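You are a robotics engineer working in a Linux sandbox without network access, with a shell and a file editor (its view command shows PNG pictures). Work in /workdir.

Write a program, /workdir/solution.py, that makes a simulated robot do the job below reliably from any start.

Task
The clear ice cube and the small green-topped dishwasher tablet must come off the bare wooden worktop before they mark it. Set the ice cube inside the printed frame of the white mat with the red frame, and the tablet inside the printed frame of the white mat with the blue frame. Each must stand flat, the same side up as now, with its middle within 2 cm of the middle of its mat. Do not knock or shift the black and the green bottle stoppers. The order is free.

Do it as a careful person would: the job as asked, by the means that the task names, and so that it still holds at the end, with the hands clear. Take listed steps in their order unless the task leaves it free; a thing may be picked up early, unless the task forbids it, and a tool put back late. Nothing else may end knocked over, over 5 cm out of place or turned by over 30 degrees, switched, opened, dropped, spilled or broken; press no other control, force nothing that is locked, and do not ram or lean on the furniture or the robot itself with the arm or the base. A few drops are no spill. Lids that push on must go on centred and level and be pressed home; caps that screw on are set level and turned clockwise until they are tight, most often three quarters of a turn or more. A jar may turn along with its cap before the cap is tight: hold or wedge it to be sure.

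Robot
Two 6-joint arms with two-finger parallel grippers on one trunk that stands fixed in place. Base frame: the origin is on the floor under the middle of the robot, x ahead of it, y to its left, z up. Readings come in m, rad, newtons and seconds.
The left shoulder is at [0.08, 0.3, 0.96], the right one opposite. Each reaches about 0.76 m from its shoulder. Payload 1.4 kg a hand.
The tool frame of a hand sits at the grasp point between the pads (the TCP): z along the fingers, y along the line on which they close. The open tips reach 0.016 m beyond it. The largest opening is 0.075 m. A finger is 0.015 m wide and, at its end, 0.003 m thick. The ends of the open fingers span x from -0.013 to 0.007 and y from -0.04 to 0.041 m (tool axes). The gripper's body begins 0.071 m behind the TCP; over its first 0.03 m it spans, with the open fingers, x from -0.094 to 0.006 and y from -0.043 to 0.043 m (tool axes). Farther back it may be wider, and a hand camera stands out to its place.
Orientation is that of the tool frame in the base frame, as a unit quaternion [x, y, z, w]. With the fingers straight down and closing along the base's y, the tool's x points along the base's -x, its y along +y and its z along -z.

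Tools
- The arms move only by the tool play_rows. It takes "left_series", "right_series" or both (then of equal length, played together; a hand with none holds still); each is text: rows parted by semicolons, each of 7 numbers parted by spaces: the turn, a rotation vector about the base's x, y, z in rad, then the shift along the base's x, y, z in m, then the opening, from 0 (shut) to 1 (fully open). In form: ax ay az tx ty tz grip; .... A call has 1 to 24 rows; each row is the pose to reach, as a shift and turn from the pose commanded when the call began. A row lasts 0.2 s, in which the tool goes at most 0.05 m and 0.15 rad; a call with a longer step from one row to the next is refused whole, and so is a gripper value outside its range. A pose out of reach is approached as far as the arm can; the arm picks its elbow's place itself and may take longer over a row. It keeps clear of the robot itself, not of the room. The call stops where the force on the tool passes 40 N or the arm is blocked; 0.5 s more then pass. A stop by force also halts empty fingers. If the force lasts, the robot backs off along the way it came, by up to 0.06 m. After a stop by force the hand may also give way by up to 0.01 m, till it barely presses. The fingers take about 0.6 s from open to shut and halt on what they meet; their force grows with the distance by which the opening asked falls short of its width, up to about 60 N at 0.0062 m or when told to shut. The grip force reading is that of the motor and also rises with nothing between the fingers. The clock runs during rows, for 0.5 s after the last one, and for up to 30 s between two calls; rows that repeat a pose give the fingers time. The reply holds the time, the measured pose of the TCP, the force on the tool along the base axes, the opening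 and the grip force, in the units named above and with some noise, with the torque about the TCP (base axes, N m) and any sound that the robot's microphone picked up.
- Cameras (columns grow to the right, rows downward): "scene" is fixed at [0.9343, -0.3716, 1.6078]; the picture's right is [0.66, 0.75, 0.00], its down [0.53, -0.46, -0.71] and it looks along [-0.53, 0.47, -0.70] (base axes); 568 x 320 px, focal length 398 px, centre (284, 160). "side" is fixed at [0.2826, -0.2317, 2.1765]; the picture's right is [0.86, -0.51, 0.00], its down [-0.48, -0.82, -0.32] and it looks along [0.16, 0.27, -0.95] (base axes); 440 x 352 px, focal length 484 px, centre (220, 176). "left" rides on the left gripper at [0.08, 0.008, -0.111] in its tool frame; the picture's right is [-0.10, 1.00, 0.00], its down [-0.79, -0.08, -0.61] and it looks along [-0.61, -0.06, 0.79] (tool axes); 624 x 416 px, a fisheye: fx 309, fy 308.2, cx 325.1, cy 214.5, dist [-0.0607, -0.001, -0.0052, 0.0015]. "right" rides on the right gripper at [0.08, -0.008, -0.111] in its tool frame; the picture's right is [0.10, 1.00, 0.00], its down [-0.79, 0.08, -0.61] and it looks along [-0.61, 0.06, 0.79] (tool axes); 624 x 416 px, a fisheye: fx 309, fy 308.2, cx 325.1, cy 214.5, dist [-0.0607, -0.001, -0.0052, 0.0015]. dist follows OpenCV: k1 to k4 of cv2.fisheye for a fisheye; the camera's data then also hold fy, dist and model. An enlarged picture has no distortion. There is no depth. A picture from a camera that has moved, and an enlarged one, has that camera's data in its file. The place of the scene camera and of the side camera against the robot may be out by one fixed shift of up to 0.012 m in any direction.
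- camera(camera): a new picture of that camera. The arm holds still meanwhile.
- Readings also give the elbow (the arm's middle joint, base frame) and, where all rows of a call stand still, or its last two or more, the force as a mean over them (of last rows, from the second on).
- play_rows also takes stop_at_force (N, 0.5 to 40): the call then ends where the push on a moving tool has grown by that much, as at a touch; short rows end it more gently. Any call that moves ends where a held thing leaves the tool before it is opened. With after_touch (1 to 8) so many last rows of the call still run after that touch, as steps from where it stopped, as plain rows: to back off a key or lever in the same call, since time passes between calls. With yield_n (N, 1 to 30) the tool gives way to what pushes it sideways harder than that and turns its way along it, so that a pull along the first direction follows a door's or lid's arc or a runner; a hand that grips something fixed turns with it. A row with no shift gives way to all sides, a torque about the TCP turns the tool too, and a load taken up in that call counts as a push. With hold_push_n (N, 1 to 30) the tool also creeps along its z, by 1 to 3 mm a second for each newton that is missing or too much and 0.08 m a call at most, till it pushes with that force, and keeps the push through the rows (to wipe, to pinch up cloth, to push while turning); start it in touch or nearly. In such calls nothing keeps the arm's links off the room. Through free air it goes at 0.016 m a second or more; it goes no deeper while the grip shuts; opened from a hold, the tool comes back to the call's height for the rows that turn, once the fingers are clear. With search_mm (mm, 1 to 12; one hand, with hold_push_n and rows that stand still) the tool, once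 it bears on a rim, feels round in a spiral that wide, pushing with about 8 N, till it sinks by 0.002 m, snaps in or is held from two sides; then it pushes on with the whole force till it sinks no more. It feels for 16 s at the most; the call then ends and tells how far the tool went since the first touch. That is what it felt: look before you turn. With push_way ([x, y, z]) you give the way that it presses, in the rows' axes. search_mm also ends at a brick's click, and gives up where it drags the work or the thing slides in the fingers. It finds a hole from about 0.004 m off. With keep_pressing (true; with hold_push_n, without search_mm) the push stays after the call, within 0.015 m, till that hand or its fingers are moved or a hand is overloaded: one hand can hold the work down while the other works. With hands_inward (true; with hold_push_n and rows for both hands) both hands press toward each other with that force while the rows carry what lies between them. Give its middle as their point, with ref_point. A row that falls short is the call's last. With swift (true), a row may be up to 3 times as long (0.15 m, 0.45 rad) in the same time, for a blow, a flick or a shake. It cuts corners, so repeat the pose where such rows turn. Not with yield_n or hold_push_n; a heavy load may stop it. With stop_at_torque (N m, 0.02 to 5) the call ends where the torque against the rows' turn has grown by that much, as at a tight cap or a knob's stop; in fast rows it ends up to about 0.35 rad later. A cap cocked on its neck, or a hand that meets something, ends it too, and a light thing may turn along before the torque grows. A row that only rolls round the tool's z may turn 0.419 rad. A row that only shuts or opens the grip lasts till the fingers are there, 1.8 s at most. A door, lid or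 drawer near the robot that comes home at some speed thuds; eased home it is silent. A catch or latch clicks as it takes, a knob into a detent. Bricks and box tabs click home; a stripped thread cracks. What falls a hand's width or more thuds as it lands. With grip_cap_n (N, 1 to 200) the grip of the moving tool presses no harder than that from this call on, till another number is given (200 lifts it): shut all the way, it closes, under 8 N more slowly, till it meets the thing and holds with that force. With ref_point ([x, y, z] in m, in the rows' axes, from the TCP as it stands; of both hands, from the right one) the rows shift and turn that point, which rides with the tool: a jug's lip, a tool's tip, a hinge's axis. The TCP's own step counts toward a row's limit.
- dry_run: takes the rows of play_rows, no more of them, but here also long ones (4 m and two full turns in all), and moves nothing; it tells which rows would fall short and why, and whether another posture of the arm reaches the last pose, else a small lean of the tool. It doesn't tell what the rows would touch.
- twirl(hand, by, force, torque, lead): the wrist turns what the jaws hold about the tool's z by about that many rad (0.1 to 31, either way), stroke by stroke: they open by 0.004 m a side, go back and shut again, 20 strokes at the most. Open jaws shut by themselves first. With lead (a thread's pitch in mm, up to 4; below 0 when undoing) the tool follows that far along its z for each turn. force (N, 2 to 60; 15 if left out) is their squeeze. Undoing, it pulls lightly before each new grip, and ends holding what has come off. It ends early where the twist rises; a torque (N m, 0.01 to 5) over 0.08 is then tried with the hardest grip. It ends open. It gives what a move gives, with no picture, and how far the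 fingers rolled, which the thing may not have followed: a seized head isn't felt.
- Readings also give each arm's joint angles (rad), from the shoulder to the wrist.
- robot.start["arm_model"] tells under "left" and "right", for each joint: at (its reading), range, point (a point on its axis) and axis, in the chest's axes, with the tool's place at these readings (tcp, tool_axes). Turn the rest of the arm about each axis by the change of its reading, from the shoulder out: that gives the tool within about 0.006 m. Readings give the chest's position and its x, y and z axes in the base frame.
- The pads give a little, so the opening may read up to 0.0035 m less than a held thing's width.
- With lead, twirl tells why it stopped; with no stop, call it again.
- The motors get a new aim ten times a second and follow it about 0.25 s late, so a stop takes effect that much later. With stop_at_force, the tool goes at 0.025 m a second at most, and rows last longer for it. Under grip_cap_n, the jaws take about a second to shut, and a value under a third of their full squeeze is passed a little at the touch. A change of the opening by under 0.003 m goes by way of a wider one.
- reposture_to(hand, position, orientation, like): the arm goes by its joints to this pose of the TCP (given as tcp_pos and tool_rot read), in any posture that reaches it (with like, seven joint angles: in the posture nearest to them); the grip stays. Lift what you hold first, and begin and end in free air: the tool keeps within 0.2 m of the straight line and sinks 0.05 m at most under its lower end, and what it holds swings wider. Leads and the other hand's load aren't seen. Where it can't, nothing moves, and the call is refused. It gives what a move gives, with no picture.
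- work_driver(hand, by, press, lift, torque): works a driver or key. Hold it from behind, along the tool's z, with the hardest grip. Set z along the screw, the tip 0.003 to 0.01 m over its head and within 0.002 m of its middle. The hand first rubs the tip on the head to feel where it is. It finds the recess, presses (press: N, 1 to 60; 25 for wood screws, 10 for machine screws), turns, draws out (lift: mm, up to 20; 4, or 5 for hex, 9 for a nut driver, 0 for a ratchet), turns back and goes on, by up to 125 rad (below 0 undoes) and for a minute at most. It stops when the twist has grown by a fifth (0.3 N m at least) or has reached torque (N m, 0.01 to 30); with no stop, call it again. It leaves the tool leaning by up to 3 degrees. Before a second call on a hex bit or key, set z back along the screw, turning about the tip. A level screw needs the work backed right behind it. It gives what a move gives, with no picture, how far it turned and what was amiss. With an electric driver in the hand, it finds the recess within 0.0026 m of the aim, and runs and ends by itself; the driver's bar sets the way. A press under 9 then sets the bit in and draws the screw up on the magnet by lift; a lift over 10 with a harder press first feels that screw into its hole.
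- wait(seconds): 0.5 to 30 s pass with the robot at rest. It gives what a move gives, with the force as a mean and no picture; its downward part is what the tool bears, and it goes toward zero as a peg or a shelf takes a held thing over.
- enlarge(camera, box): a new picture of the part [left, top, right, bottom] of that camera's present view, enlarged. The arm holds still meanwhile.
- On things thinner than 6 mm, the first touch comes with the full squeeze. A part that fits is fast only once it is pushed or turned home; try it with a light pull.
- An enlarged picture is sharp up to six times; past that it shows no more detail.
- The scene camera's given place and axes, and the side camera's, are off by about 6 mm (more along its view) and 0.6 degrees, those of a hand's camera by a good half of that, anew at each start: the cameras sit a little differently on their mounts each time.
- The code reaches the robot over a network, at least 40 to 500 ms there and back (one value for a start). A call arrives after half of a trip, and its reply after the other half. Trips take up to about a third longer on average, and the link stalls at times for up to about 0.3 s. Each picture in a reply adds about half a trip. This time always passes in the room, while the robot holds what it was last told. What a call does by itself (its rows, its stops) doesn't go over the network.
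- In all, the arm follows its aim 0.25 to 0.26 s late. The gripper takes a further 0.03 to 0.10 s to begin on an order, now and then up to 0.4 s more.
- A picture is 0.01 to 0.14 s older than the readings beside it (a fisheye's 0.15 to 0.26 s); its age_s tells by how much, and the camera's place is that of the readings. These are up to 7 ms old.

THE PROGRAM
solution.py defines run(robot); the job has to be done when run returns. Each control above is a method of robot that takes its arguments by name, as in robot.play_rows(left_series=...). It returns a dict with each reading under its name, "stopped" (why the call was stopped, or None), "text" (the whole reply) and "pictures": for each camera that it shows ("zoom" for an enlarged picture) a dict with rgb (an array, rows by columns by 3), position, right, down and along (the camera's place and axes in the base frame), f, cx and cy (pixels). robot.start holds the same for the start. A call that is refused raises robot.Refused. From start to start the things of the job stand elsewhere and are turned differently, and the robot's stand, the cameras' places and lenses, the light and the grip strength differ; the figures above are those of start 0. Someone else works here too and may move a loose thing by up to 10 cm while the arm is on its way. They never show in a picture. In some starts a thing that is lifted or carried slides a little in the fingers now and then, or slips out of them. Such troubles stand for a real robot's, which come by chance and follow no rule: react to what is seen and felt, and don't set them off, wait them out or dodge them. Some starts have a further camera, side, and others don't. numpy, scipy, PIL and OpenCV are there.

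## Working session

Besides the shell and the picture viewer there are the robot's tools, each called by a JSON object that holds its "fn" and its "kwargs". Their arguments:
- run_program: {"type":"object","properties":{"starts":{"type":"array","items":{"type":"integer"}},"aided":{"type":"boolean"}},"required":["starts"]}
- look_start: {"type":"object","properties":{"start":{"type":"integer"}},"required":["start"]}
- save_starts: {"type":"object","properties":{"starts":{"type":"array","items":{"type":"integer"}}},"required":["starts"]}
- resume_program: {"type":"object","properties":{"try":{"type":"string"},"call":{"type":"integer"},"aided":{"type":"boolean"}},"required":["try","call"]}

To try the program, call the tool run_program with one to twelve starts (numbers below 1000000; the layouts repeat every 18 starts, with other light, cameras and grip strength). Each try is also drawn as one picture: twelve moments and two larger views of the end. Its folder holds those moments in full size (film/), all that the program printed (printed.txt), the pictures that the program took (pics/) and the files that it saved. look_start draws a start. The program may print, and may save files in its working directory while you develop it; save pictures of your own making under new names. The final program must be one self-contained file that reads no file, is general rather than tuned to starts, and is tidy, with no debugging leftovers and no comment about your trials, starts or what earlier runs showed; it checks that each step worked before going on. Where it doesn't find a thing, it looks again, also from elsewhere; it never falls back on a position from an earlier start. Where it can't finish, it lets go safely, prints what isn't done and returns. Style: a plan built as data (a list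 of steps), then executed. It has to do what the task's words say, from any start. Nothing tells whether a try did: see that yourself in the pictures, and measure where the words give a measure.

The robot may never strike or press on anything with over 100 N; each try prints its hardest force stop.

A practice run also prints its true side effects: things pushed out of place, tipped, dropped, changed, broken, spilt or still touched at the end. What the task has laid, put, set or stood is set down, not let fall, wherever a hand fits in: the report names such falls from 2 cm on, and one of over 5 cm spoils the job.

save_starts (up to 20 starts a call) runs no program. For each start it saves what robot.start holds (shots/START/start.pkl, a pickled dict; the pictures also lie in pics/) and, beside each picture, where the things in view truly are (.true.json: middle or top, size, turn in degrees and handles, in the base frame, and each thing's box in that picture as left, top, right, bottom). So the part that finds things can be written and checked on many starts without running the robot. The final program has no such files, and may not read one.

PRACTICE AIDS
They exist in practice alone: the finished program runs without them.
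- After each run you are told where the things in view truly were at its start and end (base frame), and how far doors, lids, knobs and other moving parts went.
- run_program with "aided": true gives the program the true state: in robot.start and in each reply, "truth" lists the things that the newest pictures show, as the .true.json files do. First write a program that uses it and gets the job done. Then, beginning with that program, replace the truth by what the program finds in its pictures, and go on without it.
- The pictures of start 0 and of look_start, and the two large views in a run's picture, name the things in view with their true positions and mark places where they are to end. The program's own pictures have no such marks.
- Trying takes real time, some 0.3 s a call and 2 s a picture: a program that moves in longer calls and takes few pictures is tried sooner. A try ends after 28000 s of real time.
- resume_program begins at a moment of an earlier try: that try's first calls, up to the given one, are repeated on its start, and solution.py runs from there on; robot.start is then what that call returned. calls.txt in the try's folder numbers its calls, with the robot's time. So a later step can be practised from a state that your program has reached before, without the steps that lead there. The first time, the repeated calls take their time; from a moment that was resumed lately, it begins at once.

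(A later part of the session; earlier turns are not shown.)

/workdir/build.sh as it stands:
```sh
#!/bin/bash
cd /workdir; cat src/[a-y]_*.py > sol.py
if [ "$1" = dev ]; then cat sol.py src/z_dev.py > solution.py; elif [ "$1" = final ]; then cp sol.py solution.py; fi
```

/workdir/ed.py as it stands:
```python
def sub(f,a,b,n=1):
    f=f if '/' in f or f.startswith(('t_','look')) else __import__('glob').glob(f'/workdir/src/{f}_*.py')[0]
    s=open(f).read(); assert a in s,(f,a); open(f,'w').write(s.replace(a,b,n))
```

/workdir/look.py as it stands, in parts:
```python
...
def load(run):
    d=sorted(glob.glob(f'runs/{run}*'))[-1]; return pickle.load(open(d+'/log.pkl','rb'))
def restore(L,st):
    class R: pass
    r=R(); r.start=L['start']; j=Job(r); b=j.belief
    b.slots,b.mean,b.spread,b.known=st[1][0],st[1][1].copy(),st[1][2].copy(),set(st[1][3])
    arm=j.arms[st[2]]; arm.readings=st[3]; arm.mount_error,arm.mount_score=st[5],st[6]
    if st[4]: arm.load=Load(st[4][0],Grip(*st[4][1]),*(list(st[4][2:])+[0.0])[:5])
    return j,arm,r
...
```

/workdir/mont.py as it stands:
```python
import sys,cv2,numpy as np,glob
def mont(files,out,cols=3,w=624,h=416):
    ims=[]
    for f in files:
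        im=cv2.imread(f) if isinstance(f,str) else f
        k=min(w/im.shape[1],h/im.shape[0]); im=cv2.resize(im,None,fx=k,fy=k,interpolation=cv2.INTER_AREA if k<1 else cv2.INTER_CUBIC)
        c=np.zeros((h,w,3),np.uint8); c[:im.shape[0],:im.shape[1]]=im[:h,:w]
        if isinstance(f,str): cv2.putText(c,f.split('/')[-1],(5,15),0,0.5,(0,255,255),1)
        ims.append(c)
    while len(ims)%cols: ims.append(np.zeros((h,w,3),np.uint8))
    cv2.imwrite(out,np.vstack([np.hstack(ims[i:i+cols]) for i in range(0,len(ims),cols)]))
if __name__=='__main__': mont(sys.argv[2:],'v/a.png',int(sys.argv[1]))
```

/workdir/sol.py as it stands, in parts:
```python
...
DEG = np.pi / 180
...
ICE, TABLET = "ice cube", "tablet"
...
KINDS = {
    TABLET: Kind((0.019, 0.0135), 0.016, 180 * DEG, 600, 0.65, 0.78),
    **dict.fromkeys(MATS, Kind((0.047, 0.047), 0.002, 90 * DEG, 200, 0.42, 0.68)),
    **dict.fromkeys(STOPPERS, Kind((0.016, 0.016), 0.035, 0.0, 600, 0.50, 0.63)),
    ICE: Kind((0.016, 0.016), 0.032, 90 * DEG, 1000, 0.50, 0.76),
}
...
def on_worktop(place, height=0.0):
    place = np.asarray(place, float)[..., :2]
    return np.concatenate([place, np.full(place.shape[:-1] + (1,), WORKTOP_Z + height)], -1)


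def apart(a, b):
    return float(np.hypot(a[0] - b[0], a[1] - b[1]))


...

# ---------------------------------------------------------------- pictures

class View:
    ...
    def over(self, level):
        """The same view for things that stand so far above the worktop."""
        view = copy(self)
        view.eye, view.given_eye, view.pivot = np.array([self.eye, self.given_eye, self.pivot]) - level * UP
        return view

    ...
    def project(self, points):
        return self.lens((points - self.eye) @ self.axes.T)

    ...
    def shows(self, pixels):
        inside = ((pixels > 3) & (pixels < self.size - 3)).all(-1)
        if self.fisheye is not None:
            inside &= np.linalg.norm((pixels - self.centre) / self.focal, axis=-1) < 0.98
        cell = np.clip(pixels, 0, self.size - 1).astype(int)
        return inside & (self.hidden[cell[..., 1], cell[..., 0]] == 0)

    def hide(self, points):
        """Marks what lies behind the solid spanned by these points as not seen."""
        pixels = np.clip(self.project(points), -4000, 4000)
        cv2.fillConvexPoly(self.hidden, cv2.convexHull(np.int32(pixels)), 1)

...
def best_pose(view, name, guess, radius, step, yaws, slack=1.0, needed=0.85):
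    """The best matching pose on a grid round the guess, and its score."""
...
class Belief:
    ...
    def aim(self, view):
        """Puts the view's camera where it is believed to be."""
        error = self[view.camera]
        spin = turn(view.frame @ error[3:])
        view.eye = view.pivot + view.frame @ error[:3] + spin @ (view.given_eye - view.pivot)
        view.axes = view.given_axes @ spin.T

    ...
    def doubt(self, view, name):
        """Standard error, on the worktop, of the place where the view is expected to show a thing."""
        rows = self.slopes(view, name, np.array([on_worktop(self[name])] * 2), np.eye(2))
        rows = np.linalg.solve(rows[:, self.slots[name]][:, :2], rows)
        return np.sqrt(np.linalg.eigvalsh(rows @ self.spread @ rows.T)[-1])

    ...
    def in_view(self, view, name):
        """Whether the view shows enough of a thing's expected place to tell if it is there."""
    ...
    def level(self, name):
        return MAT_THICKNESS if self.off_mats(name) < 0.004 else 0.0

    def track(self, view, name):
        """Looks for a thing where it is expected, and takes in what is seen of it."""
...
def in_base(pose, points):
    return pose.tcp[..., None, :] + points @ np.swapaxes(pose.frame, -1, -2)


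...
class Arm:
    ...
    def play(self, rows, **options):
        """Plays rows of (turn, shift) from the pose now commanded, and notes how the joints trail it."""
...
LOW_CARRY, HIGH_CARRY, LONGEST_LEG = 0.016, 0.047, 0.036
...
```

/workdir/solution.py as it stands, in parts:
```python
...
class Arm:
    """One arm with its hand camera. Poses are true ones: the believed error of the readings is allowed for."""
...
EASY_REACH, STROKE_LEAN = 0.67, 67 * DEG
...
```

View /workdir/v/a.png

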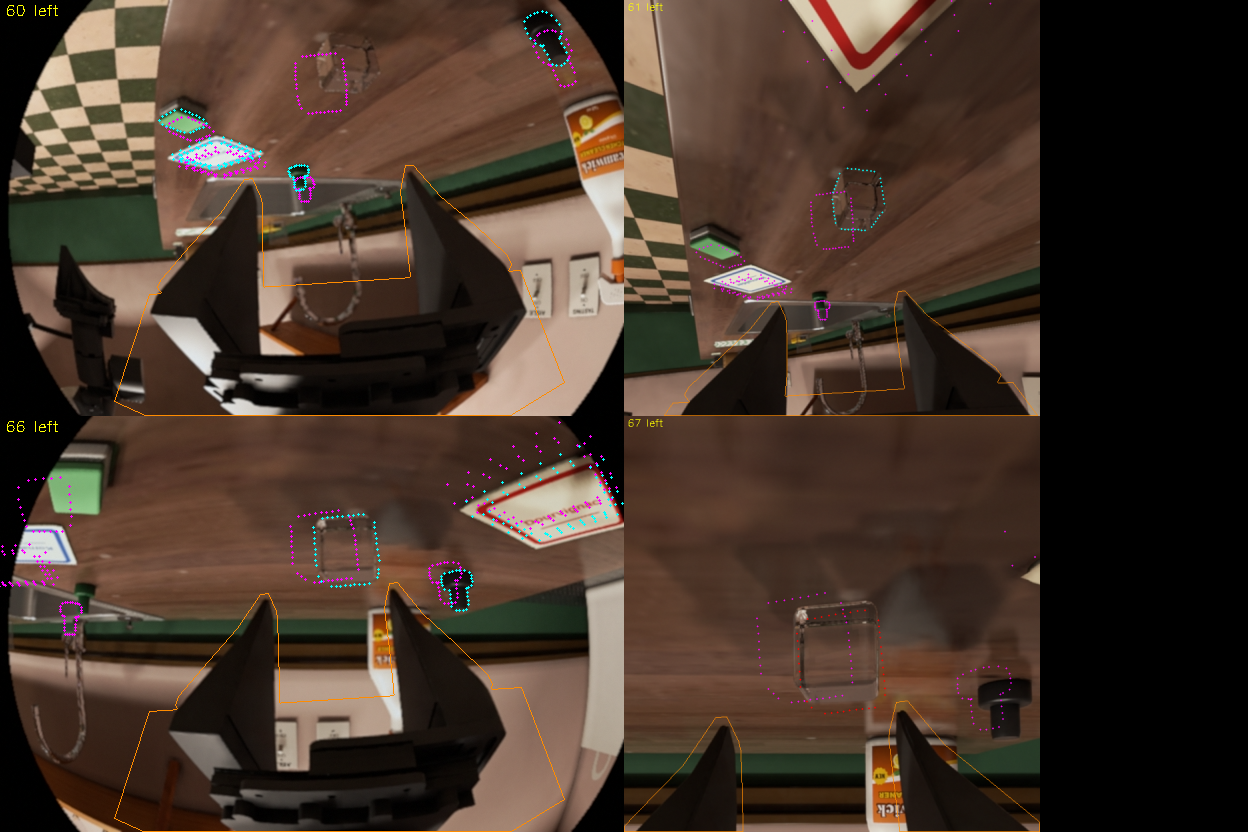

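```bash
cd /workdir && cat > t_jump.py <<'E'
import sys,glob,pickle
from sol import *
import sol
from look import restore
rows=[]
def truth_at(L,i):
    for c in L['calls'][i::-1]:
        if c[2].get('truth'): return c[2]['truth']
    return L['start']['truth']
for d in sorted(sum((glob.glob(f'runs/{a}_*') for a in sys.argv[1:]),[])):
    L=pickle.load(open(d+'/log.pkl','rb'))
    for st in L['states']:
        i=st[0]
        j,arm,r=restore(L,st); b=j.belief
        k=i if i<len(L['calls']) and L['calls'][i][0]=='camera' else None
        if arm.load:
            k=max(m for m in range(i) if L['calls'][m][0]=='camera')
        if k is None: continue
        view=arm.view(L['calls'][k][2]['pictures'][arm.side])
        for name in [n for n in KINDS if n in b.known]:
            own=view
            if name==ICE:
                middle=on_worktop(b[name],0.016)
                if apart(middle,view.eye)>0.25 or not view.shows(view.project(middle)): continue
                m=i+1 if not arm.load else i
                if m>=len(L['calls']) or L['calls'][m][0]!='enlarge': continue
                own=arm.view(L['calls'][m][2]['pictures']['zoom'])
            if arm.load: own.hide(in_base(arm.pose,arm.load.corners))
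            if not b.in_view(own,name): continue
            v=own.over(b.level(name)); b.aim(v)
            pose,radius=b[name],np.clip(3*b.doubt(v,name),0.006,0.054)
            ys=np.ceil(np.sqrt(np.diag(b.spread)[b.slots[name]][2])/(3*DEG))+1
            yaws=pose[2]+5*DEG*np.arange(-ys,ys+1)
            s,seen=best_pose(v,name,pose,radius,0.002 if radius>0.015 else 0.001,yaws,needed=0.45)
            if s<KINDS[name].sure+0.1:
                s2,el=best_pose(v,name,pose,radius+0.016,0.002,yaws,needed=0.45)
                if s2>max(s+0.1,KINDS[name].sure):
                    tr=[t for t in truth_at(L,k) if t['name'].split()[-1]==name.replace('stopper ','stopper\n').split('\n')[0].split()[-1]]
                    if tr:
                        t=min(tr,key=lambda t:apart(t['centre'],pose))
                        print(d[5:],i+1,name[:6],f'r{radius*1e3:.0f} s {s:.2f} e {apart(seen,t["centre"])*1e3:.0f} | better {s2:.2f} e {apart(el,t["centre"])*1e3:.0f} | prior e {apart(pose,t["centre"])*1e3:.0f}',flush=True)
            b.track(own,name)
E
./build.sh dev; time python3 t_jump.py 016 017 018
```

```text
016_start3 12 ice cu r11 s 0.43 e 4 | better 0.91 e 5 | prior e 12
018_start101 47 ice cu r6 s 0.71 e 2 | better 0.85 e 16 | prior e 0
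018_start101 73 ice cu r6 s 0.48 e 15 | better 0.93 e 1 | prior e 17
018_start102 137 blue-f r8 s 0.48 e 12 | better 0.75 e 20 | prior e 7
018_start102 150 blue-f r10 s 0.59 e 12 | better 0.80 e 6 | prior e 14
018_start106 14 tablet r7 s 0.67 e 10 | better 0.91 e 22 | prior e 5
real	2m51.244s
user	2m51.922s
sys	0m4.184s
```

```bash
cd /workdir && cp -r src src_bak_018 && python3 - <<'E'
from ed import sub
sub('d','''        if score < KINDS[name].sure + 0.1:
''','''        if score < KINDS[name].sure:
''')
sub('d','max(score + 0.1, KINDS[name].sure)','max(score + 0.2, KINDS[name].sure)')
sub('a','from copy import copy','from contextlib import suppress\nfrom copy import copy')
sub('e','''        self.play([ease / 2, ease])
''','''        with suppress(Setback):
            self.play([ease / 2, ease])
''')
sub('g','LOW_CARRY, HIGH_CARRY, LONGEST_LEG = 0.016, 0.047, 0.036','LOW_CARRY, LONGEST_LEG = 0.016, 0.036\nCARRY_HEIGHTS = (LOW_CARRY, 0.026, 0.036, 0.045)')
sub('g','''        start, obstacles = arm.pose, self.obstacles(arm.load.name)
''','''        start = arm.pose
        obstacles = [(x, y, radius + 0.008, height) for x, y, radius, height in self.obstacles(arm.load.name)]
''')
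sub('g','product((LOW_CARRY, HIGH_CARRY), np','product(CARRY_HEIGHTS, np')
sub('g','''            wanted = np.minimum(0.016 if lift == LOW_CARRY else 0.008, np.interp(shares, [0, 0.2, 0.8, 1], [gaps[0], 0.02, 0.02, gaps[-1]]))
            cost = 600 * np.max(wanted - gaps).clip(0) + 8 * abs(swerve) + 1.5 * (lift == HIGH_CARRY)
''','''            wanted = np.minimum(np.interp(shares, [0, 0.2, 0.8, 1], [gaps[0], 0.012, 0.012, gaps[-1]]), 0.008)
            cost = 600 * np.max(wanted - gaps).clip(0) + 8 * abs(swerve) + 60 * lift
''')
E
./build.sh dev; cat t_plan2.py; cat digest.py; cat chk.py; cat t_dist.py
```

```text
from sol import *
import pickle,time,sys
LAY=pickle.load(open('layouts.pkl','rb'))
class R: pass
for n in map(int,sys.argv[1:]) if sys.argv[1:] else range(18):
    r=R(); r.start=pickle.load(open(f'shots/{n}/start.pkl','rb')); j=Job(r)
    for k,v in LAY[n].items(): j.belief.place({'green stopper':STOPPERS[0],'black stopper':STOPPERS[1]}.get(k,k),v,0.001)
    t=time.time(); P=j.plan()
    print(n,[(s.action.__name__,[getattr(a,'side',a if isinstance(a,str) else (a.mat or a.spot.round(2).tolist()) if isinstance(a,Goal) else '') for a in s.arguments]) for s in P if s.action.__name__ in('approach','draw_in','size_up','push_back')],'%.1fs'%(time.time()-t))
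import sys,glob,re,numpy as np
for d in sorted(sum([glob.glob(f'runs/{a}*') for a in sys.argv[1:]],[])):
    T=open(d+'/dev.txt').read().split('\n'); out=[]; cur=''
    for l in T:
        if l.startswith('pick_up'): out.append('\n   '+re.sub(r"[\[\]',]",'',l[8:]))
        elif l.startswith(('SETBACK','size_up','put_aside','END','Traceback','draw','return')): out.append('\n   '+l if l.startswith('END') else '<'+l[:70]+'>')
        elif 'slide #' in l:
            m=re.search(r'\[(.*?)\] was (\S+) lift (\S+)(?: true \[(.*?)\] ah \[(.*?)\] tilt (\S+) z (\S+))?',l)
            out.append(f'{float(m[1]):.0f}/{float(m[4]):.0f}@{m[7]}'+(f't{m[6]}' if m[6] not in('None',) and float(m[6])>3 else '') if m[4] else f'{float(m[1]):.0f}')
        elif 'grip w' in l: out.append('G'+re.search(r'z(\S+)',l)[1])
        elif 'SHORT' in l: out.append('SHORT')
    miss=np.array([[float(x) for x in m.split()] for m in re.findall(r'miss \[(.*?)\]','\n'.join(T))])
    print(d,'moves',len(miss),'maxmiss',np.abs(miss).max(0) if len(miss) else '',' '.join(out))
"""compact per-run outcome from the logged truth"""
import sys,glob,pickle,re,numpy as np
for d in sorted(sum([glob.glob(f'runs/{a}*') for a in sys.argv[1:]],[])):
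    L=pickle.load(open(d+'/log.pkl','rb')); T={}; first={}
    for r in [L['start']]+[c[2] for c in L['calls']]:
        for t in r.get('truth') or []:
            if t['name'] in('ice cube','dishwasher tablet'): T[t['name']]=t
    txt=open(d+'/dev.txt').read()
    print(d[5:],'side' if 'side' in L['start']['pictures'] else '    ','tilt',[t['tilt'] for t in T.values()],'surveys',txt.count('survey #'),'weak',re.findall(r'(\w+ ?\w)\* (0\.[0-6]\d)',txt),'sizeups',txt.count('size_up'),'missed',txt.count('MISSED'))
import pickle,glob,numpy as np,sys
for d in sorted(glob.glob('runs/'+sys.argv[1]+'*/log.pkl')):
    L=pickle.load(open(d,'rb'))
    if not isinstance(L,dict) or 'calls' not in L or not L['start'].get('truth'): continue
    P=[(t['name'],np.array(t['centre'])) for t in L['start']['truth'] if t['name'].split()[-1] in('cube','mat','tablet','stopper')]
    held=False; gripped=0
    for i,(n,k,r) in enumerate(L['calls']):
        if n=='play_rows':
            s=[v for kk,v in k.items() if 'series' in kk][0]; h=float(s.split()[-1])==0
            gripped+=h and not held; held=h; side='left' if 'left_series' in k else 'right'; tcp=r[side+'_tcp_pos']; tm=r['time']
        for t in r.get('truth') or []:
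            c=[j for j,p in enumerate(P) if p[0]==t['name']]
            if not c: continue
            j=min(c,key=lambda j:np.linalg.norm(P[j][1]-t['centre'])); a=P[j][1]; b=np.array(t['centre'])
            if np.linalg.norm(a-b)>0.04 and not (held and np.linalg.norm(b-tcp)<0.05) and np.linalg.norm(a-b)<0.13:
                f=lambda p:min(np.hypot(p[0]-0.06,abs(p[1])-0.3),9)
                print(d[5:-8],i,tm,t['name'],a[:2],b[:2],'d%.3f'%np.linalg.norm(a-b),'reach %.3f->%.3f'%(f(a),f(b)),'grips',gripped,'held',held,'hand dist %.2f'%np.linalg.norm(a-tcp))
            P[j]=(P[j][0],b)
```

```bash
cd /workdir && python3 - <<'E'
import pickle,numpy as np
LAY=pickle.load(open('layouts.pkl','rb'))
for n in range(18):
    print(n,{k[:6]:round(float(np.hypot(v[0]-0.06,abs(v[1])-0.3)),3) for k,v in LAY[n].items() if 'stop' not in k})
E
```

```text
0 {'ice cu': 0.579, 'tablet': 0.556, 'red-fr': 0.483, 'blue-f': 0.564}
1 {'ice cu': 0.489, 'tablet': 0.356, 'red-fr': 0.36, 'blue-f': 0.564}
2 {'ice cu': 0.469, 'tablet': 0.607, 'red-fr': 0.504, 'blue-f': 0.613}
3 {'ice cu': 0.572, 'tablet': 0.587, 'red-fr': 0.778, 'blue-f': 0.626}
4 {'ice cu': 0.564, 'tablet': 0.544, 'red-fr': 0.474, 'blue-f': 0.631}
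5 {'ice cu': 0.478, 'tablet': 0.564, 'red-fr': 0.484, 'blue-f': 0.637}
6 {'ice cu': 0.653, 'tablet': 0.595, 'red-fr': 0.586, 'blue-f': 0.635}
7 {'ice cu': 0.509, 'tablet': 0.572, 'red-fr': 0.517, 'blue-f': 0.553}
8 {'ice cu': 0.493, 'tablet': 0.397, 'red-fr': 0.516, 'blue-f': 0.443}
9 {'ice cu': 0.605, 'tablet': 0.534, 'red-fr': 0.61, 'blue-f': 0.552}
10 {'ice cu': 0.588, 'tablet': 0.441, 'red-fr': 0.476, 'blue-f': 0.586}
11 {'ice cu': 0.681, 'tablet': 0.5, 'red-fr': 0.524, 'blue-f': 0.608}
12 {'ice cu': 0.581, 'tablet': 0.591, 'red-fr': 0.61, 'blue-f': 0.6}
13 {'ice cu': 0.609, 'tablet': 0.434, 'red-fr': 0.455, 'blue-f': 0.672}
14 {'ice cu': 0.598, 'tablet': 0.5, 'red-fr': 0.558, 'blue-f': 0.51}
15 {'ice cu': 0.587, 'tablet': 0.534, 'red-fr': 0.575, 'blue-f': 0.632}
16 {'ice cu': 0.547, 'tablet': 0.596, 'red-fr': 0.511, 'blue-f': 0.482}
17 {'ice cu': 0.632, 'tablet': 0.489, 'red-fr': 0.499, 'blue-f': 0.503}
```

```bash
cd /workdir && cat > force_short.py <<'E'

# ---- development: pretend the arm is shorter
_run2 = run
def run(robot):
    global EASY_REACH
    far = max(np.hypot(t["centre"][0] - 0.06, abs(t["centre"][1]) - 0.3) for t in robot.start["truth"] if t["name"] in ("ice cube", "dishwasher tablet"))
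    delta = 0.705 - far
    EASY_REACH -= delta
    old = Arm.stretch
    def stretch(self, pose):
        a, b = old(self, pose)
        return a - delta, b
    Arm.stretch = stretch
    _run2(robot)
E
./build.sh dev; cat force_short.py >> solution.py
```

```text
(no output)
```

{"fn": "run_program", "kwargs": {"starts": [11,17,16], "aided": true}}

```text
start 11: the program ran to its end; ended at 159 s after 108 calls; force stops 0; side effects: none; picture: runs/019_start11/film.png
truly, at the start (base frame, m): ice cube middle [0.729, 0.171, 0.926], turned -15.0 degrees; beer mat middle [0.584, 0.281, 0.911], turned -14.0 degrees; dishwasher tablet middle [0.547, 0.188, 0.918], turned 23.0 degrees; beer mat middle [0.594, -0.01, 0.911], turned 65.0 degrees; bottle stopper middle [0.812, 0.271, 0.927], turned -136.0 degrees; bottle stopper middle [0.701, 0.092, 0.927], turned -69.0 degrees; top left service counter drawer middle [0.772, 0.089, 0.779], slid to -0.0 (shut 0.0, open 0.475)
truly, at the end (base frame, m): ice cube middle [0.584, 0.281, 0.928], turned -3.0 degrees; beer mat middle [0.584, 0.281, 0.911], turned -14.0 degrees; dishwasher tablet middle [0.594, -0.012, 0.92], turned -31.0 degrees; beer mat middle [0.594, -0.01, 0.911], turned 65.0 degrees; bottle stopper middle [0.812, 0.271, 0.927], turned -136.0 degrees; bottle stopper middle [0.701, 0.092, 0.927], turned -69.0 degrees
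truly, parts that move: top left service counter drawer slides from 0 (shut) to 475 (open) mm: -0 at the start, -0 to -0 on the way, -0 at the end; spray bottle trigger turns from 0 (shut) to 20 (open) degrees: -0 at the start, -0 to -0 on the way, -0 at the end; second left service counter drawer slides from 0 (shut) to 475 (open) mm: 0 at the start, 0 to 0 on the way, 0 at the end
The ice cube stands on the red-framed mat.
The tablet stands on the blue-framed mat.

start 17: the program ran to its end; ended at 865 s after 909 calls; force stops 0; side effects: ice broken; ice was dropped, not set down; picture: runs/019_start17/film.png
truly, at the start (base frame, m): ice cube middle [0.657, -0.093, 0.926], turned -74.0 degrees; beer mat middle [0.532, 0.139, 0.911], turned 159.0 degrees; dishwasher tablet middle [0.502, -0.091, 0.918], turned 142.0 degrees; beer mat middle [0.556, -0.216, 0.911], turned -126.0 degrees; bottle stopper middle [0.692, 0.143, 0.927], turned -14.0 degrees; bottle stopper middle [0.702, -0.269, 0.927], turned -133.0 degrees; top left service counter drawer middle [0.722, 0.039, 0.779], slid to -0.0 (shut 0.0, open 0.475)
truly, at the end (base frame, m): ice cube middle [-7.6, 382.6, -59.984], turned -45.0 degrees; beer mat middle [0.532, 0.139, 0.911], turned 159.0 degrees; dishwasher tablet middle [0.554, -0.217, 0.92], turned 98.0 degrees; beer mat middle [0.556, -0.216, 0.911], turned -126.0 degrees; bottle stopper middle [0.692, 0.143, 0.927], turned -14.0 degrees; bottle stopper middle [0.702, -0.269, 0.927], turned -133.0 degrees
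truly, parts that move: top left service counter drawer slides from 0 (shut) to 475 (open) mm: -0 at the start, -0 to -0 on the way, -0 at the end; spray bottle trigger turns from 0 (shut) to 20 (open) degrees: -0 at the start, -0 to -0 on the way, -0 at the end; second left service counter drawer slides from 0 (shut) to 475 (open) mm: 0 at the start, 0 to 0 on the way, 0 at the end
Setback: the ice cube is not seen where it was set down.
Setback: the hand's camera doesn't show the ice cube.
Setback: the hand's camera doesn't show the ice cube.
Setback: the hand's camera doesn't show the ice cube.
Setback: the hand's camera doesn't show the ice cube.
Setback: the hand's camera doesn't show the ice cube.
Setback: the hand's camera doesn't show the ice cube.
Not done: the ice cube is not on the red-framed mat.
The tablet stands on the blue-framed mat.

start 16: the program ran to its end; ended at 476 s after 357 calls; force stops 0; side effects: none; picture: runs/019_start16/film.png
truly, at the start (base frame, m): ice cube middle [0.535, -0.028, 0.926], turned -127.0 degrees; beer mat middle [0.558, 0.186, 0.911], turned 122.0 degrees; dishwasher tablet middle [0.605, -0.059, 0.918], turned 43.0 degrees; beer mat middle [0.531, -0.198, 0.911], turned -99.0 degrees; bottle stopper middle [0.577, 0.056, 0.927], turned -155.0 degrees; bottle stopper middle [0.706, -0.138, 0.927], turned 90.0 degrees; top left service counter drawer middle [0.722, 0.089, 0.779], slid to -0.0 (shut 0.0, open 0.475)
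truly, at the end (base frame, m): ice cube middle [0.535, -0.028, 0.926], turned -127.0 degrees; beer mat middle [0.558, 0.186, 0.911], turned 122.0 degrees; dishwasher tablet middle [0.605, -0.059, 0.918], turned 43.0 degrees; beer mat middle [0.531, -0.198, 0.911], turned -99.0 degrees; bottle stopper middle [0.577, 0.056, 0.927], turned -155.0 degrees; bottle stopper middle [0.706, -0.138, 0.927], turned 90.0 degrees; top left service counter drawer middle [0.722, 0.089, 0.779], slid to -0.0 (shut 0.0, open 0.475)
truly, parts that move: top left service counter drawer slides from 0 (shut) to 475 (open) mm: -0 at the start, -0 to -0 on the way, -0 at the end; second left service counter drawer slides from 0 (shut) to 475 (open) mm: 0 at the start, 0 to 0 on the way, 0 at the end
Setback: no camera shows the tablet.
Setback: no camera shows the tablet.
Setback: no camera shows the tablet.
Setback: no camera shows the tablet.
Setback: no camera shows the tablet.
Setback: no camera shows the tablet.
Setback: no camera shows the tablet.
Setback: no camera shows the tablet.
Setback: no camera shows the tablet.
Setback: no camera shows the tablet.
Setback: no camera shows the tablet.
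Setback: no camera shows the tablet.
Setback: no camera shows the tablet.
Setback: no camera shows the tablet.
Setback: no camera shows the tablet.
Setback: no camera shows the tablet.
Setback: no camera shows the tablet.
Setback: no camera shows the tablet.
Setback: no camera shows the tablet.
Setback: no camera shows the tablet.
Not done: the ice cube is not on the red-framed mat.
Not done: the tablet is not on the blue-framed mat.
```

```bash
cd /workdir && grep -n "" runs/019_start17/dev.txt | cut -c1-200 | awk 'NR<=150' | grep -v "mount"
```

```text
1:survey []
2:    survey #25: red-t* 0.83 [-4.6 -4.4]0; bluet* 0.88 [-4.3 -2.2]0; tablt* 0.96 [-4.7 -1.5]1; ice e* 0.93 [-5.1 0.1]2; stop1* 0.92 [-3.5 -0.7]; stop2* 0.65 [-426.7 -86.3]
3:draw_in ['ice cube']
4:size_up ['ice cube']
5:      t19 move->[397 -301 15] miss [0.4 0.2 1.1][0.0 -0.3 0.1] F[0 0 -2] w74.9 r28 
6:      t22 move->[397 -302 90] miss [23.2 0.6 -0.1][-0.0 0.0 -0.2] F[-2 1 -4] w74.9 r3 
7:      t25 move->[607 -110 110] miss [60.5 20.3 -11.0][-1.0 1.7 0.2] F[-3 -1 -0] w74.9 r3 
9:    look e=[0.8 1.3 -0.2][2.4 -0.8 0.7] #29: red-t 0.91 [-4.8 -3.0]1; stop1 0.98 [7.5 -3.4]; ice e* 0.81 [-18.9 -10.2]3
10:      t32 move->[603 -114 159] miss [-4.3 -3.0 10.0][0.3 -0.4 0.2] F[2 2 0] w74.9 r44 
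12:    look e=[0.2 3.4 -0.7][1.7 -0.7 0.5] #32: tablt 0.94 [5.0 -2.7]2; ice e 0.94 [4.6 3.6]3
13:      t36 move->[650 -92 104] miss [0.8 0.2 0.2][0.3 -0.2 -0.3] F[-5 -2 -0] w74.9 r24 
15:    look e=[-1.3 1.4 -1.0][1.5 -0.3 0.3] #35: ice e 0.96 [5.5 2.0]2
16:      t39 move->[659 -91 84] miss [-0.3 0.5 0.5][-0.0 0.0 -0.1] F[-5 -2 -1] w74.9 r24 
18:    look e=[-1.4 0.8 -1.0][1.5 -0.2 0.3] #38: ice e 0.97 [5.4 1.8]2
19:      t43 move->[664 -90 58] miss [-4.2 -1.8 -18.3][-1.1 2.3 -0.2] F[-8 -2 1] w74.8 r17 
20:      t46 move->[622 -108 77] miss [-2.4 0.0 4.1][0.0 -0.1 0.1] F[4 2 -1] w74.9 r63 
21:      t48 move->[624 -108 100] miss [0.4 -0.5 4.1][0.4 -0.8 -0.2] F[-1 -0 -3] w74.9 r54 
23:    look e=[-1.6 2.1 -0.7][1.4 -0.2 0.2] #43: ice e 0.85 [3.5 2.1]4
24:      t52 move->[628 -104 104] miss [0.1 0.9 -0.0][0.3 -0.4 0.2] F[-5 -2 -1] w74.9 r47 
26:    look e=[-1.4 1.5 -0.6][1.4 -0.2 0.2] #46: ice e 0.99 [3.6 3.4]3
27:      t55 move->[637 -100 84] miss [1.8 -0.6 4.2][0.3 -0.9 -0.4] F[-2 -2 1] w74.9 r47 
28:      t57 move->[637 -100 84] miss [-0.1 -0.6 -0.6][-0.1 0.2 -0.0] F[2 0 -0] w74.9 r47 
30:    look e=[-1.4 1.5 -0.7][1.4 -0.2 0.2] #50: ice e 0.97 [3.8 3.5]3
31:      t60 move->[641 -98 58] miss [-4.6 -0.7 -17.5][-1.2 2.6 -0.0] F[-4 -2 1] w74.8 r40 
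32:      t63 move->[623 -110 76] miss [-2.0 -0.5 -0.8][0.2 0.0 -0.0] F[4 3 1] w74.9 r62 
33:      t66 move->[625 -109 105] miss [1.5 1.7 8.7][0.6 -1.4 0.1] F[0 0 -3] w74.9 r53 
35:    look e=[-1.4 2.3 -0.5][1.4 -0.2 0.1] #55: ice e 0.91 [2.8 1.3]3
36:approach ['right', 'tablet', '']
37:      t72 move->[481 -129 105] miss [0.1 -2.1 -2.1][0.4 -0.3 -0.2] F[1 2 -1] w74.9 r7 
39:    look e=[-1.3 -1.9 1.9][1.7 0.8 -0.1] #57: tablt 0.97 [6.4 -2.3]2; red-t 0.79 [0.9 -1.9]1; bluet 0.98 [7.4 -2.2]1
40:pick_up ['right', 'tablet', ''] cost 0.49 lean 40 h 20 ah 4 tw 270 op 64
41:      t75 move->[497 -108 48] miss [1.2 0.7 1.8][-0.2 -0.6 0.1] F[-0 -1 0] w64.5 r31 
43:    look e=[-1.3 -3.0 2.0][1.7 0.9 -0.2] #60: tablt 0.96 [5.4 -2.6]2; red-t 0.85 [0.1 -1.8]1; bluet 0.96 [8.0 -2.2]1; ice e 0.87 [5.2 -0.2]4
44:      t79 move->[503 -100 26] miss [1.0 0.2 2.4][-0.3 -0.6 -0.1] F[0 -0 1] w64.5 r36 
45:    look e=[-1.4 -2.4 1.3][1.7 0.9 -0.1] #63: tablt 0.96 [4.9 -2.8]2; bluet 0.91 [7.9 -2.3]1; ice e 0.85 [5.0 -0.5]4
46:      t82 move->[504 -97 20] miss [2.7 0.4 4.3][0.4 -0.8 0.1] F[-0 -1 2] w64.5 r38 
47:      t84 move->[504 -97 20] miss [-2.5 -0.0 0.1][-0.1 0.6 0.1] F[2 0 -1] w64.5 r37 
48:      t85 move->[504 -97 20] miss [0.2 0.1 1.2][0.1 -0.0 -0.2] F[4 0 0] w64.5 r37 
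49:      grip w37.4 f15.9 z17.4 F[7 2 2]
50:      t92 move->[498 -103 33] miss [1.8 0.8 7.2][0.3 -1.0 0.1] F[-0 0 -2] w37.4 r36 
51:      t94 move->[498 -103 33] miss [-0.0 1.2 -0.3][0.1 -0.1 -0.1] F[0 1 -2] w37.4 r35 
52:carry ['right', 'tablet', '']
53:    slide #71 [-1.5] was 0 lift 16 true [0.3] ah [0.2] tilt 0 z 16 f16.1
54:    look e=[-1.5 -0.4 1.8][1.6 1.1 -0.1] #72: bluet 0.95 [8.0 -2.5]1; ice e 0.91 [5.1 -0.5]3
55:      t97 move->[510 -132 35] miss [0.3 2.6 0.7][0.5 0.0 0.2] F[8 3 1] w37.4 r42 
56:    slide #74 [-0.5] was 0 lift 17 true [0.3] ah [-0.9] tilt 0 z 17 f16.5
57:    look e=[-2.6 0.6 2.7][1.8 0.9 -0.0] #74: bluet 0.96 [6.2 -2.2]1; stop1 0.98 [9.5 0.1]
58:      t100 move->[524 -162 35] miss [2.2 1.7 3.7][0.3 -0.6 0.1] F[-3 1 -2] w37.4 r46 
59:    slide #76 [-2.0] was 0 lift 14 true [-1.7] ah [-3.0] tilt 0 z 16 f15.9
60:    look e=[-2.6 2.3 2.4][1.9 0.7 0.0] #76: bluet 0.96 [5.5 -2.4]1; stop1 0.98 [8.4 -0.3]
61:      t103 move->[535 -192 35] miss [4.3 1.7 4.7][0.5 -0.7 0.1] F[-6 -0 -4] w37.4 r48 
62:    slide #78 [-1.0] was 0 lift 13 true [-0.8] ah [-3.8] tilt 0 z 14 f16.1
63:    look e=[-2.8 3.1 1.7][1.9 0.4 0.0] #78: bluet 0.96 [5.0 -2.3]1; stop1 0.95 [7.8 -0.7]
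64:      t106 move->[549 -220 35] miss [-0.5 -0.5 0.6][-0.0 0.1 0.4] F[-8 -1 -2] w37.4 r40 
65:    slide #80 [-0.5] was 0 lift 17 true [-0.6] ah [-4.1] tilt 1 z 18 f16.3
66:    look e=[-4.1 4.5 2.0][2.0 0.3 0.3] #80: bluet 0.99 [4.7 -1.4]1
67:set_down ['right', 'tablet', '']
68:      t109 move->[552 -219 27] miss [0.9 0.8 2.1][-0.0 -0.4 0.0] F[-1 0 1] w37.4 r42 
69:      t111 move->[555 -218 17] miss [2.3 0.6 -1.8][0.1 -0.2 -0.0] F[-2 -0 2] w37.4 r43 
70:      grip w63.8 f0.1 z19.2 F[1 0 1]
71:inspect ['right', 'tablet', '']
72:      t116 move->[543 -221 59] miss [0.7 0.6 4.1][-0.0 -0.4 0.1] F[0 1 -2] w63.8 r34 
73:      t118 move->[527 -224 90] miss [0.1 -0.3 -1.3][0.0 0.1 -0.1] F[2 -0 -2] w63.8 r27 
74:    look e=[-4.2 3.7 2.2][2.0 0.1 0.4] #87: tablt 0.80 [5.1 -0.6]0; red-t 0.63 [0.1 0.0]0; bluet 0.99 [4.5 -1.4]1
75:approach ['right', 'ice cube', '']
76:      t121 move->[591 -121 106] miss [-3.5 2.6 -3.8][-0.2 0.6 0.1] F[-4 -2 -1] w74.5 r7 
77:    look e=[-3.4 3.1 2.5][1.9 0.1 0.6] #90: red-t 0.81 [0.4 0.3]1; stop1 0.98 [7.3 -1.3]; ice e 0.97 [3.7 0.4]2
78:pick_up ['right', 'ice cube', ''] cost 0.72 lean 54 h 21 ah 6 tw 0 op 58
79:      t126 move->[608 -115 65] miss [-1.1 -0.6 -1.4][0.1 0.2 -0.0] F[0 -0 2] w58.0 r11 
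80:    look e=[-2.8 3.1 2.6][2.0 0.1 0.6] #93: stop1 0.98 [8.4 -1.4]; ice e 0.89 [3.7 0.6]2
81:      t129 move->[625 -111 27] miss [0.6 1.7 4.1][0.0 -0.5 0.4] F[-4 -2 1] w58.0 r12 
82:      t131 move->[624 -111 27] miss [-0.7 -0.7 2.1][-0.1 -0.0 -0.2] F[1 1 -1] w58.0 r12 
83:    look e=[-0.9 4.0 2.8][2.1 -0.2 0.8] #97: bluet 0.72 [4.4 -1.9]0; ice e 0.88 [2.9 0.1]2
84:      t134 move->[625 -111 21] miss [-1.3 0.2 -2.3][-0.2 0.5 0.1] F[-1 -1 1] w58.0 r12 
85:      t136 move->[624 -111 21] miss [0.0 -0.8 -0.4][0.1 0.3 -0.4] F[-2 -0 1] w58.0 r13 
86:      grip w31.5 f16.1 z22.8 F[4 1 0]
87:      t143 move->[618 -111 39] miss [2.9 1.7 11.4][0.5 -1.4 0.0] F[2 1 -2] w31.5 r14 
88:      t145 move->[617 -112 39] miss [1.6 -0.6 1.0][0.1 -0.3 -0.1] F[5 1 -1] w31.5 r14 
89:carry ['right', 'ice cube', '']
90:    slide #105 [-2.0] was 0 lift 15 true [-1.0] ah [-2.8] tilt 0 z 16 f16.2
91:    look e=[-0.4 4.1 2.9][2.0 -0.1 0.8] #105: bluet 0.57 [4.5 -1.6]0; stop1 0.80 [7.8 -1.9]
92:      t148 move->[590 -99 39] miss [0.2 0.6 1.0][0.1 -0.3 0.3] F[5 2 -1] w31.5 r33 
93:    slide #108 [-0.5] was 0 lift 15 true [-1.0] ah [-3.1] tilt 0 z 16 f16.4
94:    look e=[-0.4 4.2 2.5][2.2 -0.1 0.8] #108: bluet 0.55 [4.4 -1.5]0; stop1 0.79 [8.0 -1.8]
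95:      t152 move->[560 -87 39] miss [0.4 -1.4 0.1][-0.2 -0.0 -0.3] F[4 1 -1] w31.5 r53 
96:    slide #111 [0.0] was 0 lift 16 true [-0.1] ah [-3.3] tilt 0 z 16 f16.4
97:    look e=[-0.5 4.1 2.5][2.2 -0.1 0.8] #111: bluet 0.52 [4.3 -1.5]0
98:      t155 move->[530 -71 39] miss [-0.4 1.6 -0.4][0.1 -0.0 0.1] F[5 2 -0] w31.5 r72 
99:    slide #114 [0.0] was 0 lift 16 true [0.4] ah [-2.7] tilt 0 z 16 f15.9
100:    look e=[-0.6 3.9 2.3][2.2 -0.1 0.8] #114: bluet 0.50 [4.3 -1.4]0
101:      t158 move->[502 -59 39] miss [1.1 -0.6 0.6][-0.1 0.0 -0.4] F[4 2 -1] w31.5 r90 
102:    slide #117 [-0.5] was 0 lift 15 true [0.5] ah [-2.3] tilt 0 z 15 f16.0
103:    look e=[-0.4 3.8 2.2][2.2 -0.0 0.8] #117: bluet 0.68 [4.3 -1.2]0
104:      t162 move->[472 -45 39] miss [1.1 0.4 2.5][0.1 -0.2 -0.2] F[1 -1 -1] w31.5 r106 
105:    slide #120 [-0.5] was 0 lift 14 true [0.5] ah [-2.5] tilt 0 z 13 f16.0
106:    look e=[-0.4 3.8 2.2][2.2 -0.0 0.8] #120: 
107:      t165 move->[443 -32 39] miss [1.6 -0.9 1.2][-0.0 -0.4 -0.3] F[1 1 -1] w31.5 r119 
108:    slide #123 [0.0] was 0 lift 15 true [-0.2] ah [-2.1] tilt 1 z 15 f15.9
109:    look e=[-0.4 3.8 2.2][2.2 -0.0 0.8] #123: 
110:      t168 move->[415 -18 39] miss [2.4 -0.2 -0.8][-0.3 0.1 -0.1] F[1 -0 0] w31.5 r133 
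111:    slide #126 [-0.5] was 0 lift 17 true [0.9] ah [-1.5] tilt 0 z 16 f16.1
112:    look e=[-0.4 3.8 2.2][2.2 -0.0 0.8] #126: 
113:set_down ['right', 'ice cube', '']
114:      t171 move->[418 -16 31] miss [0.9 -0.0 0.2][0.1 0.1 -0.1] F[-5 -4 -3] w31.5 r133 
115:      t174 move->[420 -13 21] miss [0.6 1.1 2.2][0.2 -0.3 0.1] F[-1 0 1] w31.5 r134 
116:      grip w57.5 f0.0 z18.2 F[-0 -0 -0]
117:inspect ['right', 'ice cube', '']
118:      t180 move->[413 -22 58] miss [-0.8 0.2 0.2][-0.1 0.2 -0.2] F[-0 1 -3] w57.5 r122 
119:      t182 move->[403 -32 90] miss [-0.6 -1.3 -2.9][-0.1 0.1 -0.0] F[-1 0 -4] w57.5 r111 
120:    look e=[-0.4 4.4 2.3][2.2 0.1 0.8] #145: red-t 0.66 [1.1 -0.4]0; ice c MISSED
121:SETBACK the ice cube is not seen where it was set down
122:approach ['left', 'ice cube', '']
123:park ['right']
124:      t196 move->[310 -300 110] miss [-0.3 0.1 -9.3][-0.2 1.2 0.4] F[-2 1 -2] w57.5 r55 
125:      t198 move->[395 301 20] miss [0.1 0.3 2.0][0.0 -0.5 0.1] F[1 0 -2] w75.2 r25 
126:      t201 move->[396 302 90] miss [23.3 0.9 -1.4][0.0 0.0 0.0] F[0 0 -2] w75.2 r-1000 
127:      t205 move->[395 21 108] miss [0.2 0.9 -8.2][1.3 0.7 0.2] F[-1 2 -2] w75.2 r34 
129:    look e=[-0.5 -8.7 -1.5][-1.2 -3.7 0.7] #161: tablt 0.80 [4.8 -1.5]0; red-t 0.97 [2.3 0.5]0; bluet 0.56 [4.9 -0.6]0; stop2!REJ 0.03 [-426.7 -86.3]; stopp MISSED; ice c MISSED
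130:      t216 move->[395 21 108] miss [0.1 -0.9 4.3][-0.4 -0.4 0.3] F[-5 2 -2] w75.2 r35 
131:    look e=[-0.8 -10.6 -1.3][-1.2 -3.6 0.8] #174: tablt 0.81 [5.6 -1.2]1; red-t 0.97 [2.1 0.8]0; bluet 0.59 [5.1 -0.3]0; stop2!REJ -0.02 [-426.7 -86.3]; stopp MISSED; ice c MISSED
132:      t228 move->[396 7 88] miss [1.9 0.2 -5.3][0.3 0.6 0.1] F[-2 2 -0] w75.2 r42 
133:    look e=[-0.8 -11.2 -2.6][-1.0 -3.5 0.6] #187: red-t -0.17 [2.8 1.2]0; bluet 0.13 [5.4 1.0]0; stop2!REJ -0.01 [-426.7 -86.3]; stopp MISSED; ice c MISSED
134:      t240 move->[399 38 133] miss [1.6 -1.2 -6.6][0.2 0.5 -0.2] F[-4 1 -3] w75.2 r7 
135:    look e=[-0.4 -7.0 -3.0][-1.2 -3.0 0.4] #200: tablt 0.74 [5.0 -1.3]0; bluet 0.29 [5.1 1.3]0; ice c MISSED; ice e* 0.62 [8051.0 -382604.0]-43
136:      t253 move->[408 -6 108] miss [1.4 -1.4 -3.0][0.1 0.6 0.0] F[-2 4 -3] w75.2 r6 
137:    look e=[-0.8 -16.0 -7.1][-0.1 -3.0 -0.1] #212: tablt 0.83 [4.5 0.2]0; red-t!REJ 0.07 [1.2 3.2]0; red-f MISSED; bluet 0.60 [5.3 1.9]0; ice c MISSED
138:SETBACK the hand's camera doesn't show the ice cube
139:survey []
140:    survey #240: 
141:      t285 move->[424 90 150] miss [89.6 -51.6 0.8][-0.7 -0.6 0.2] F[-1 -0 -2] w75.2 r1 
142:    look e=[0.1 -7.4 -6.0][-0.2 -2.8 -0.7] #242: red-t 0.95 [0.6 2.5]1
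143:    survey #247: 
144:      t292 move->[326 347 150] miss [0.4 -3.6 -1.1][-0.4 0.3 -0.6] F[3 1 3] w75.2 r30 
145:    look e=[1.0 1.1 -3.6][-0.6 -3.0 -0.1] #249: red-t 0.87 [2.9 2.4]0; blue- MISSED
146:    survey #254: ice e* 0.61 [8045.5 -382249.4]-43
147:approach ['left', 'ice cube', '']
148:      t300 move->[403 349 108] miss [-0.5 0.9 0.1][0.2 0.2 0.3] F[3 2 4] w75.2 r98 
149:    look e=[0.8 3.0 -3.5][-0.6 -3.4 0.0] #262: red-t 0.85 [3.4 2.3]0; blue- MISSED; ice c MISSED
150:      t308 move->[404 350 108] miss [0.8 -0.2 2.0][0.0 -0.4 -0.2] F[0 1 1] w75.2 r97 
```

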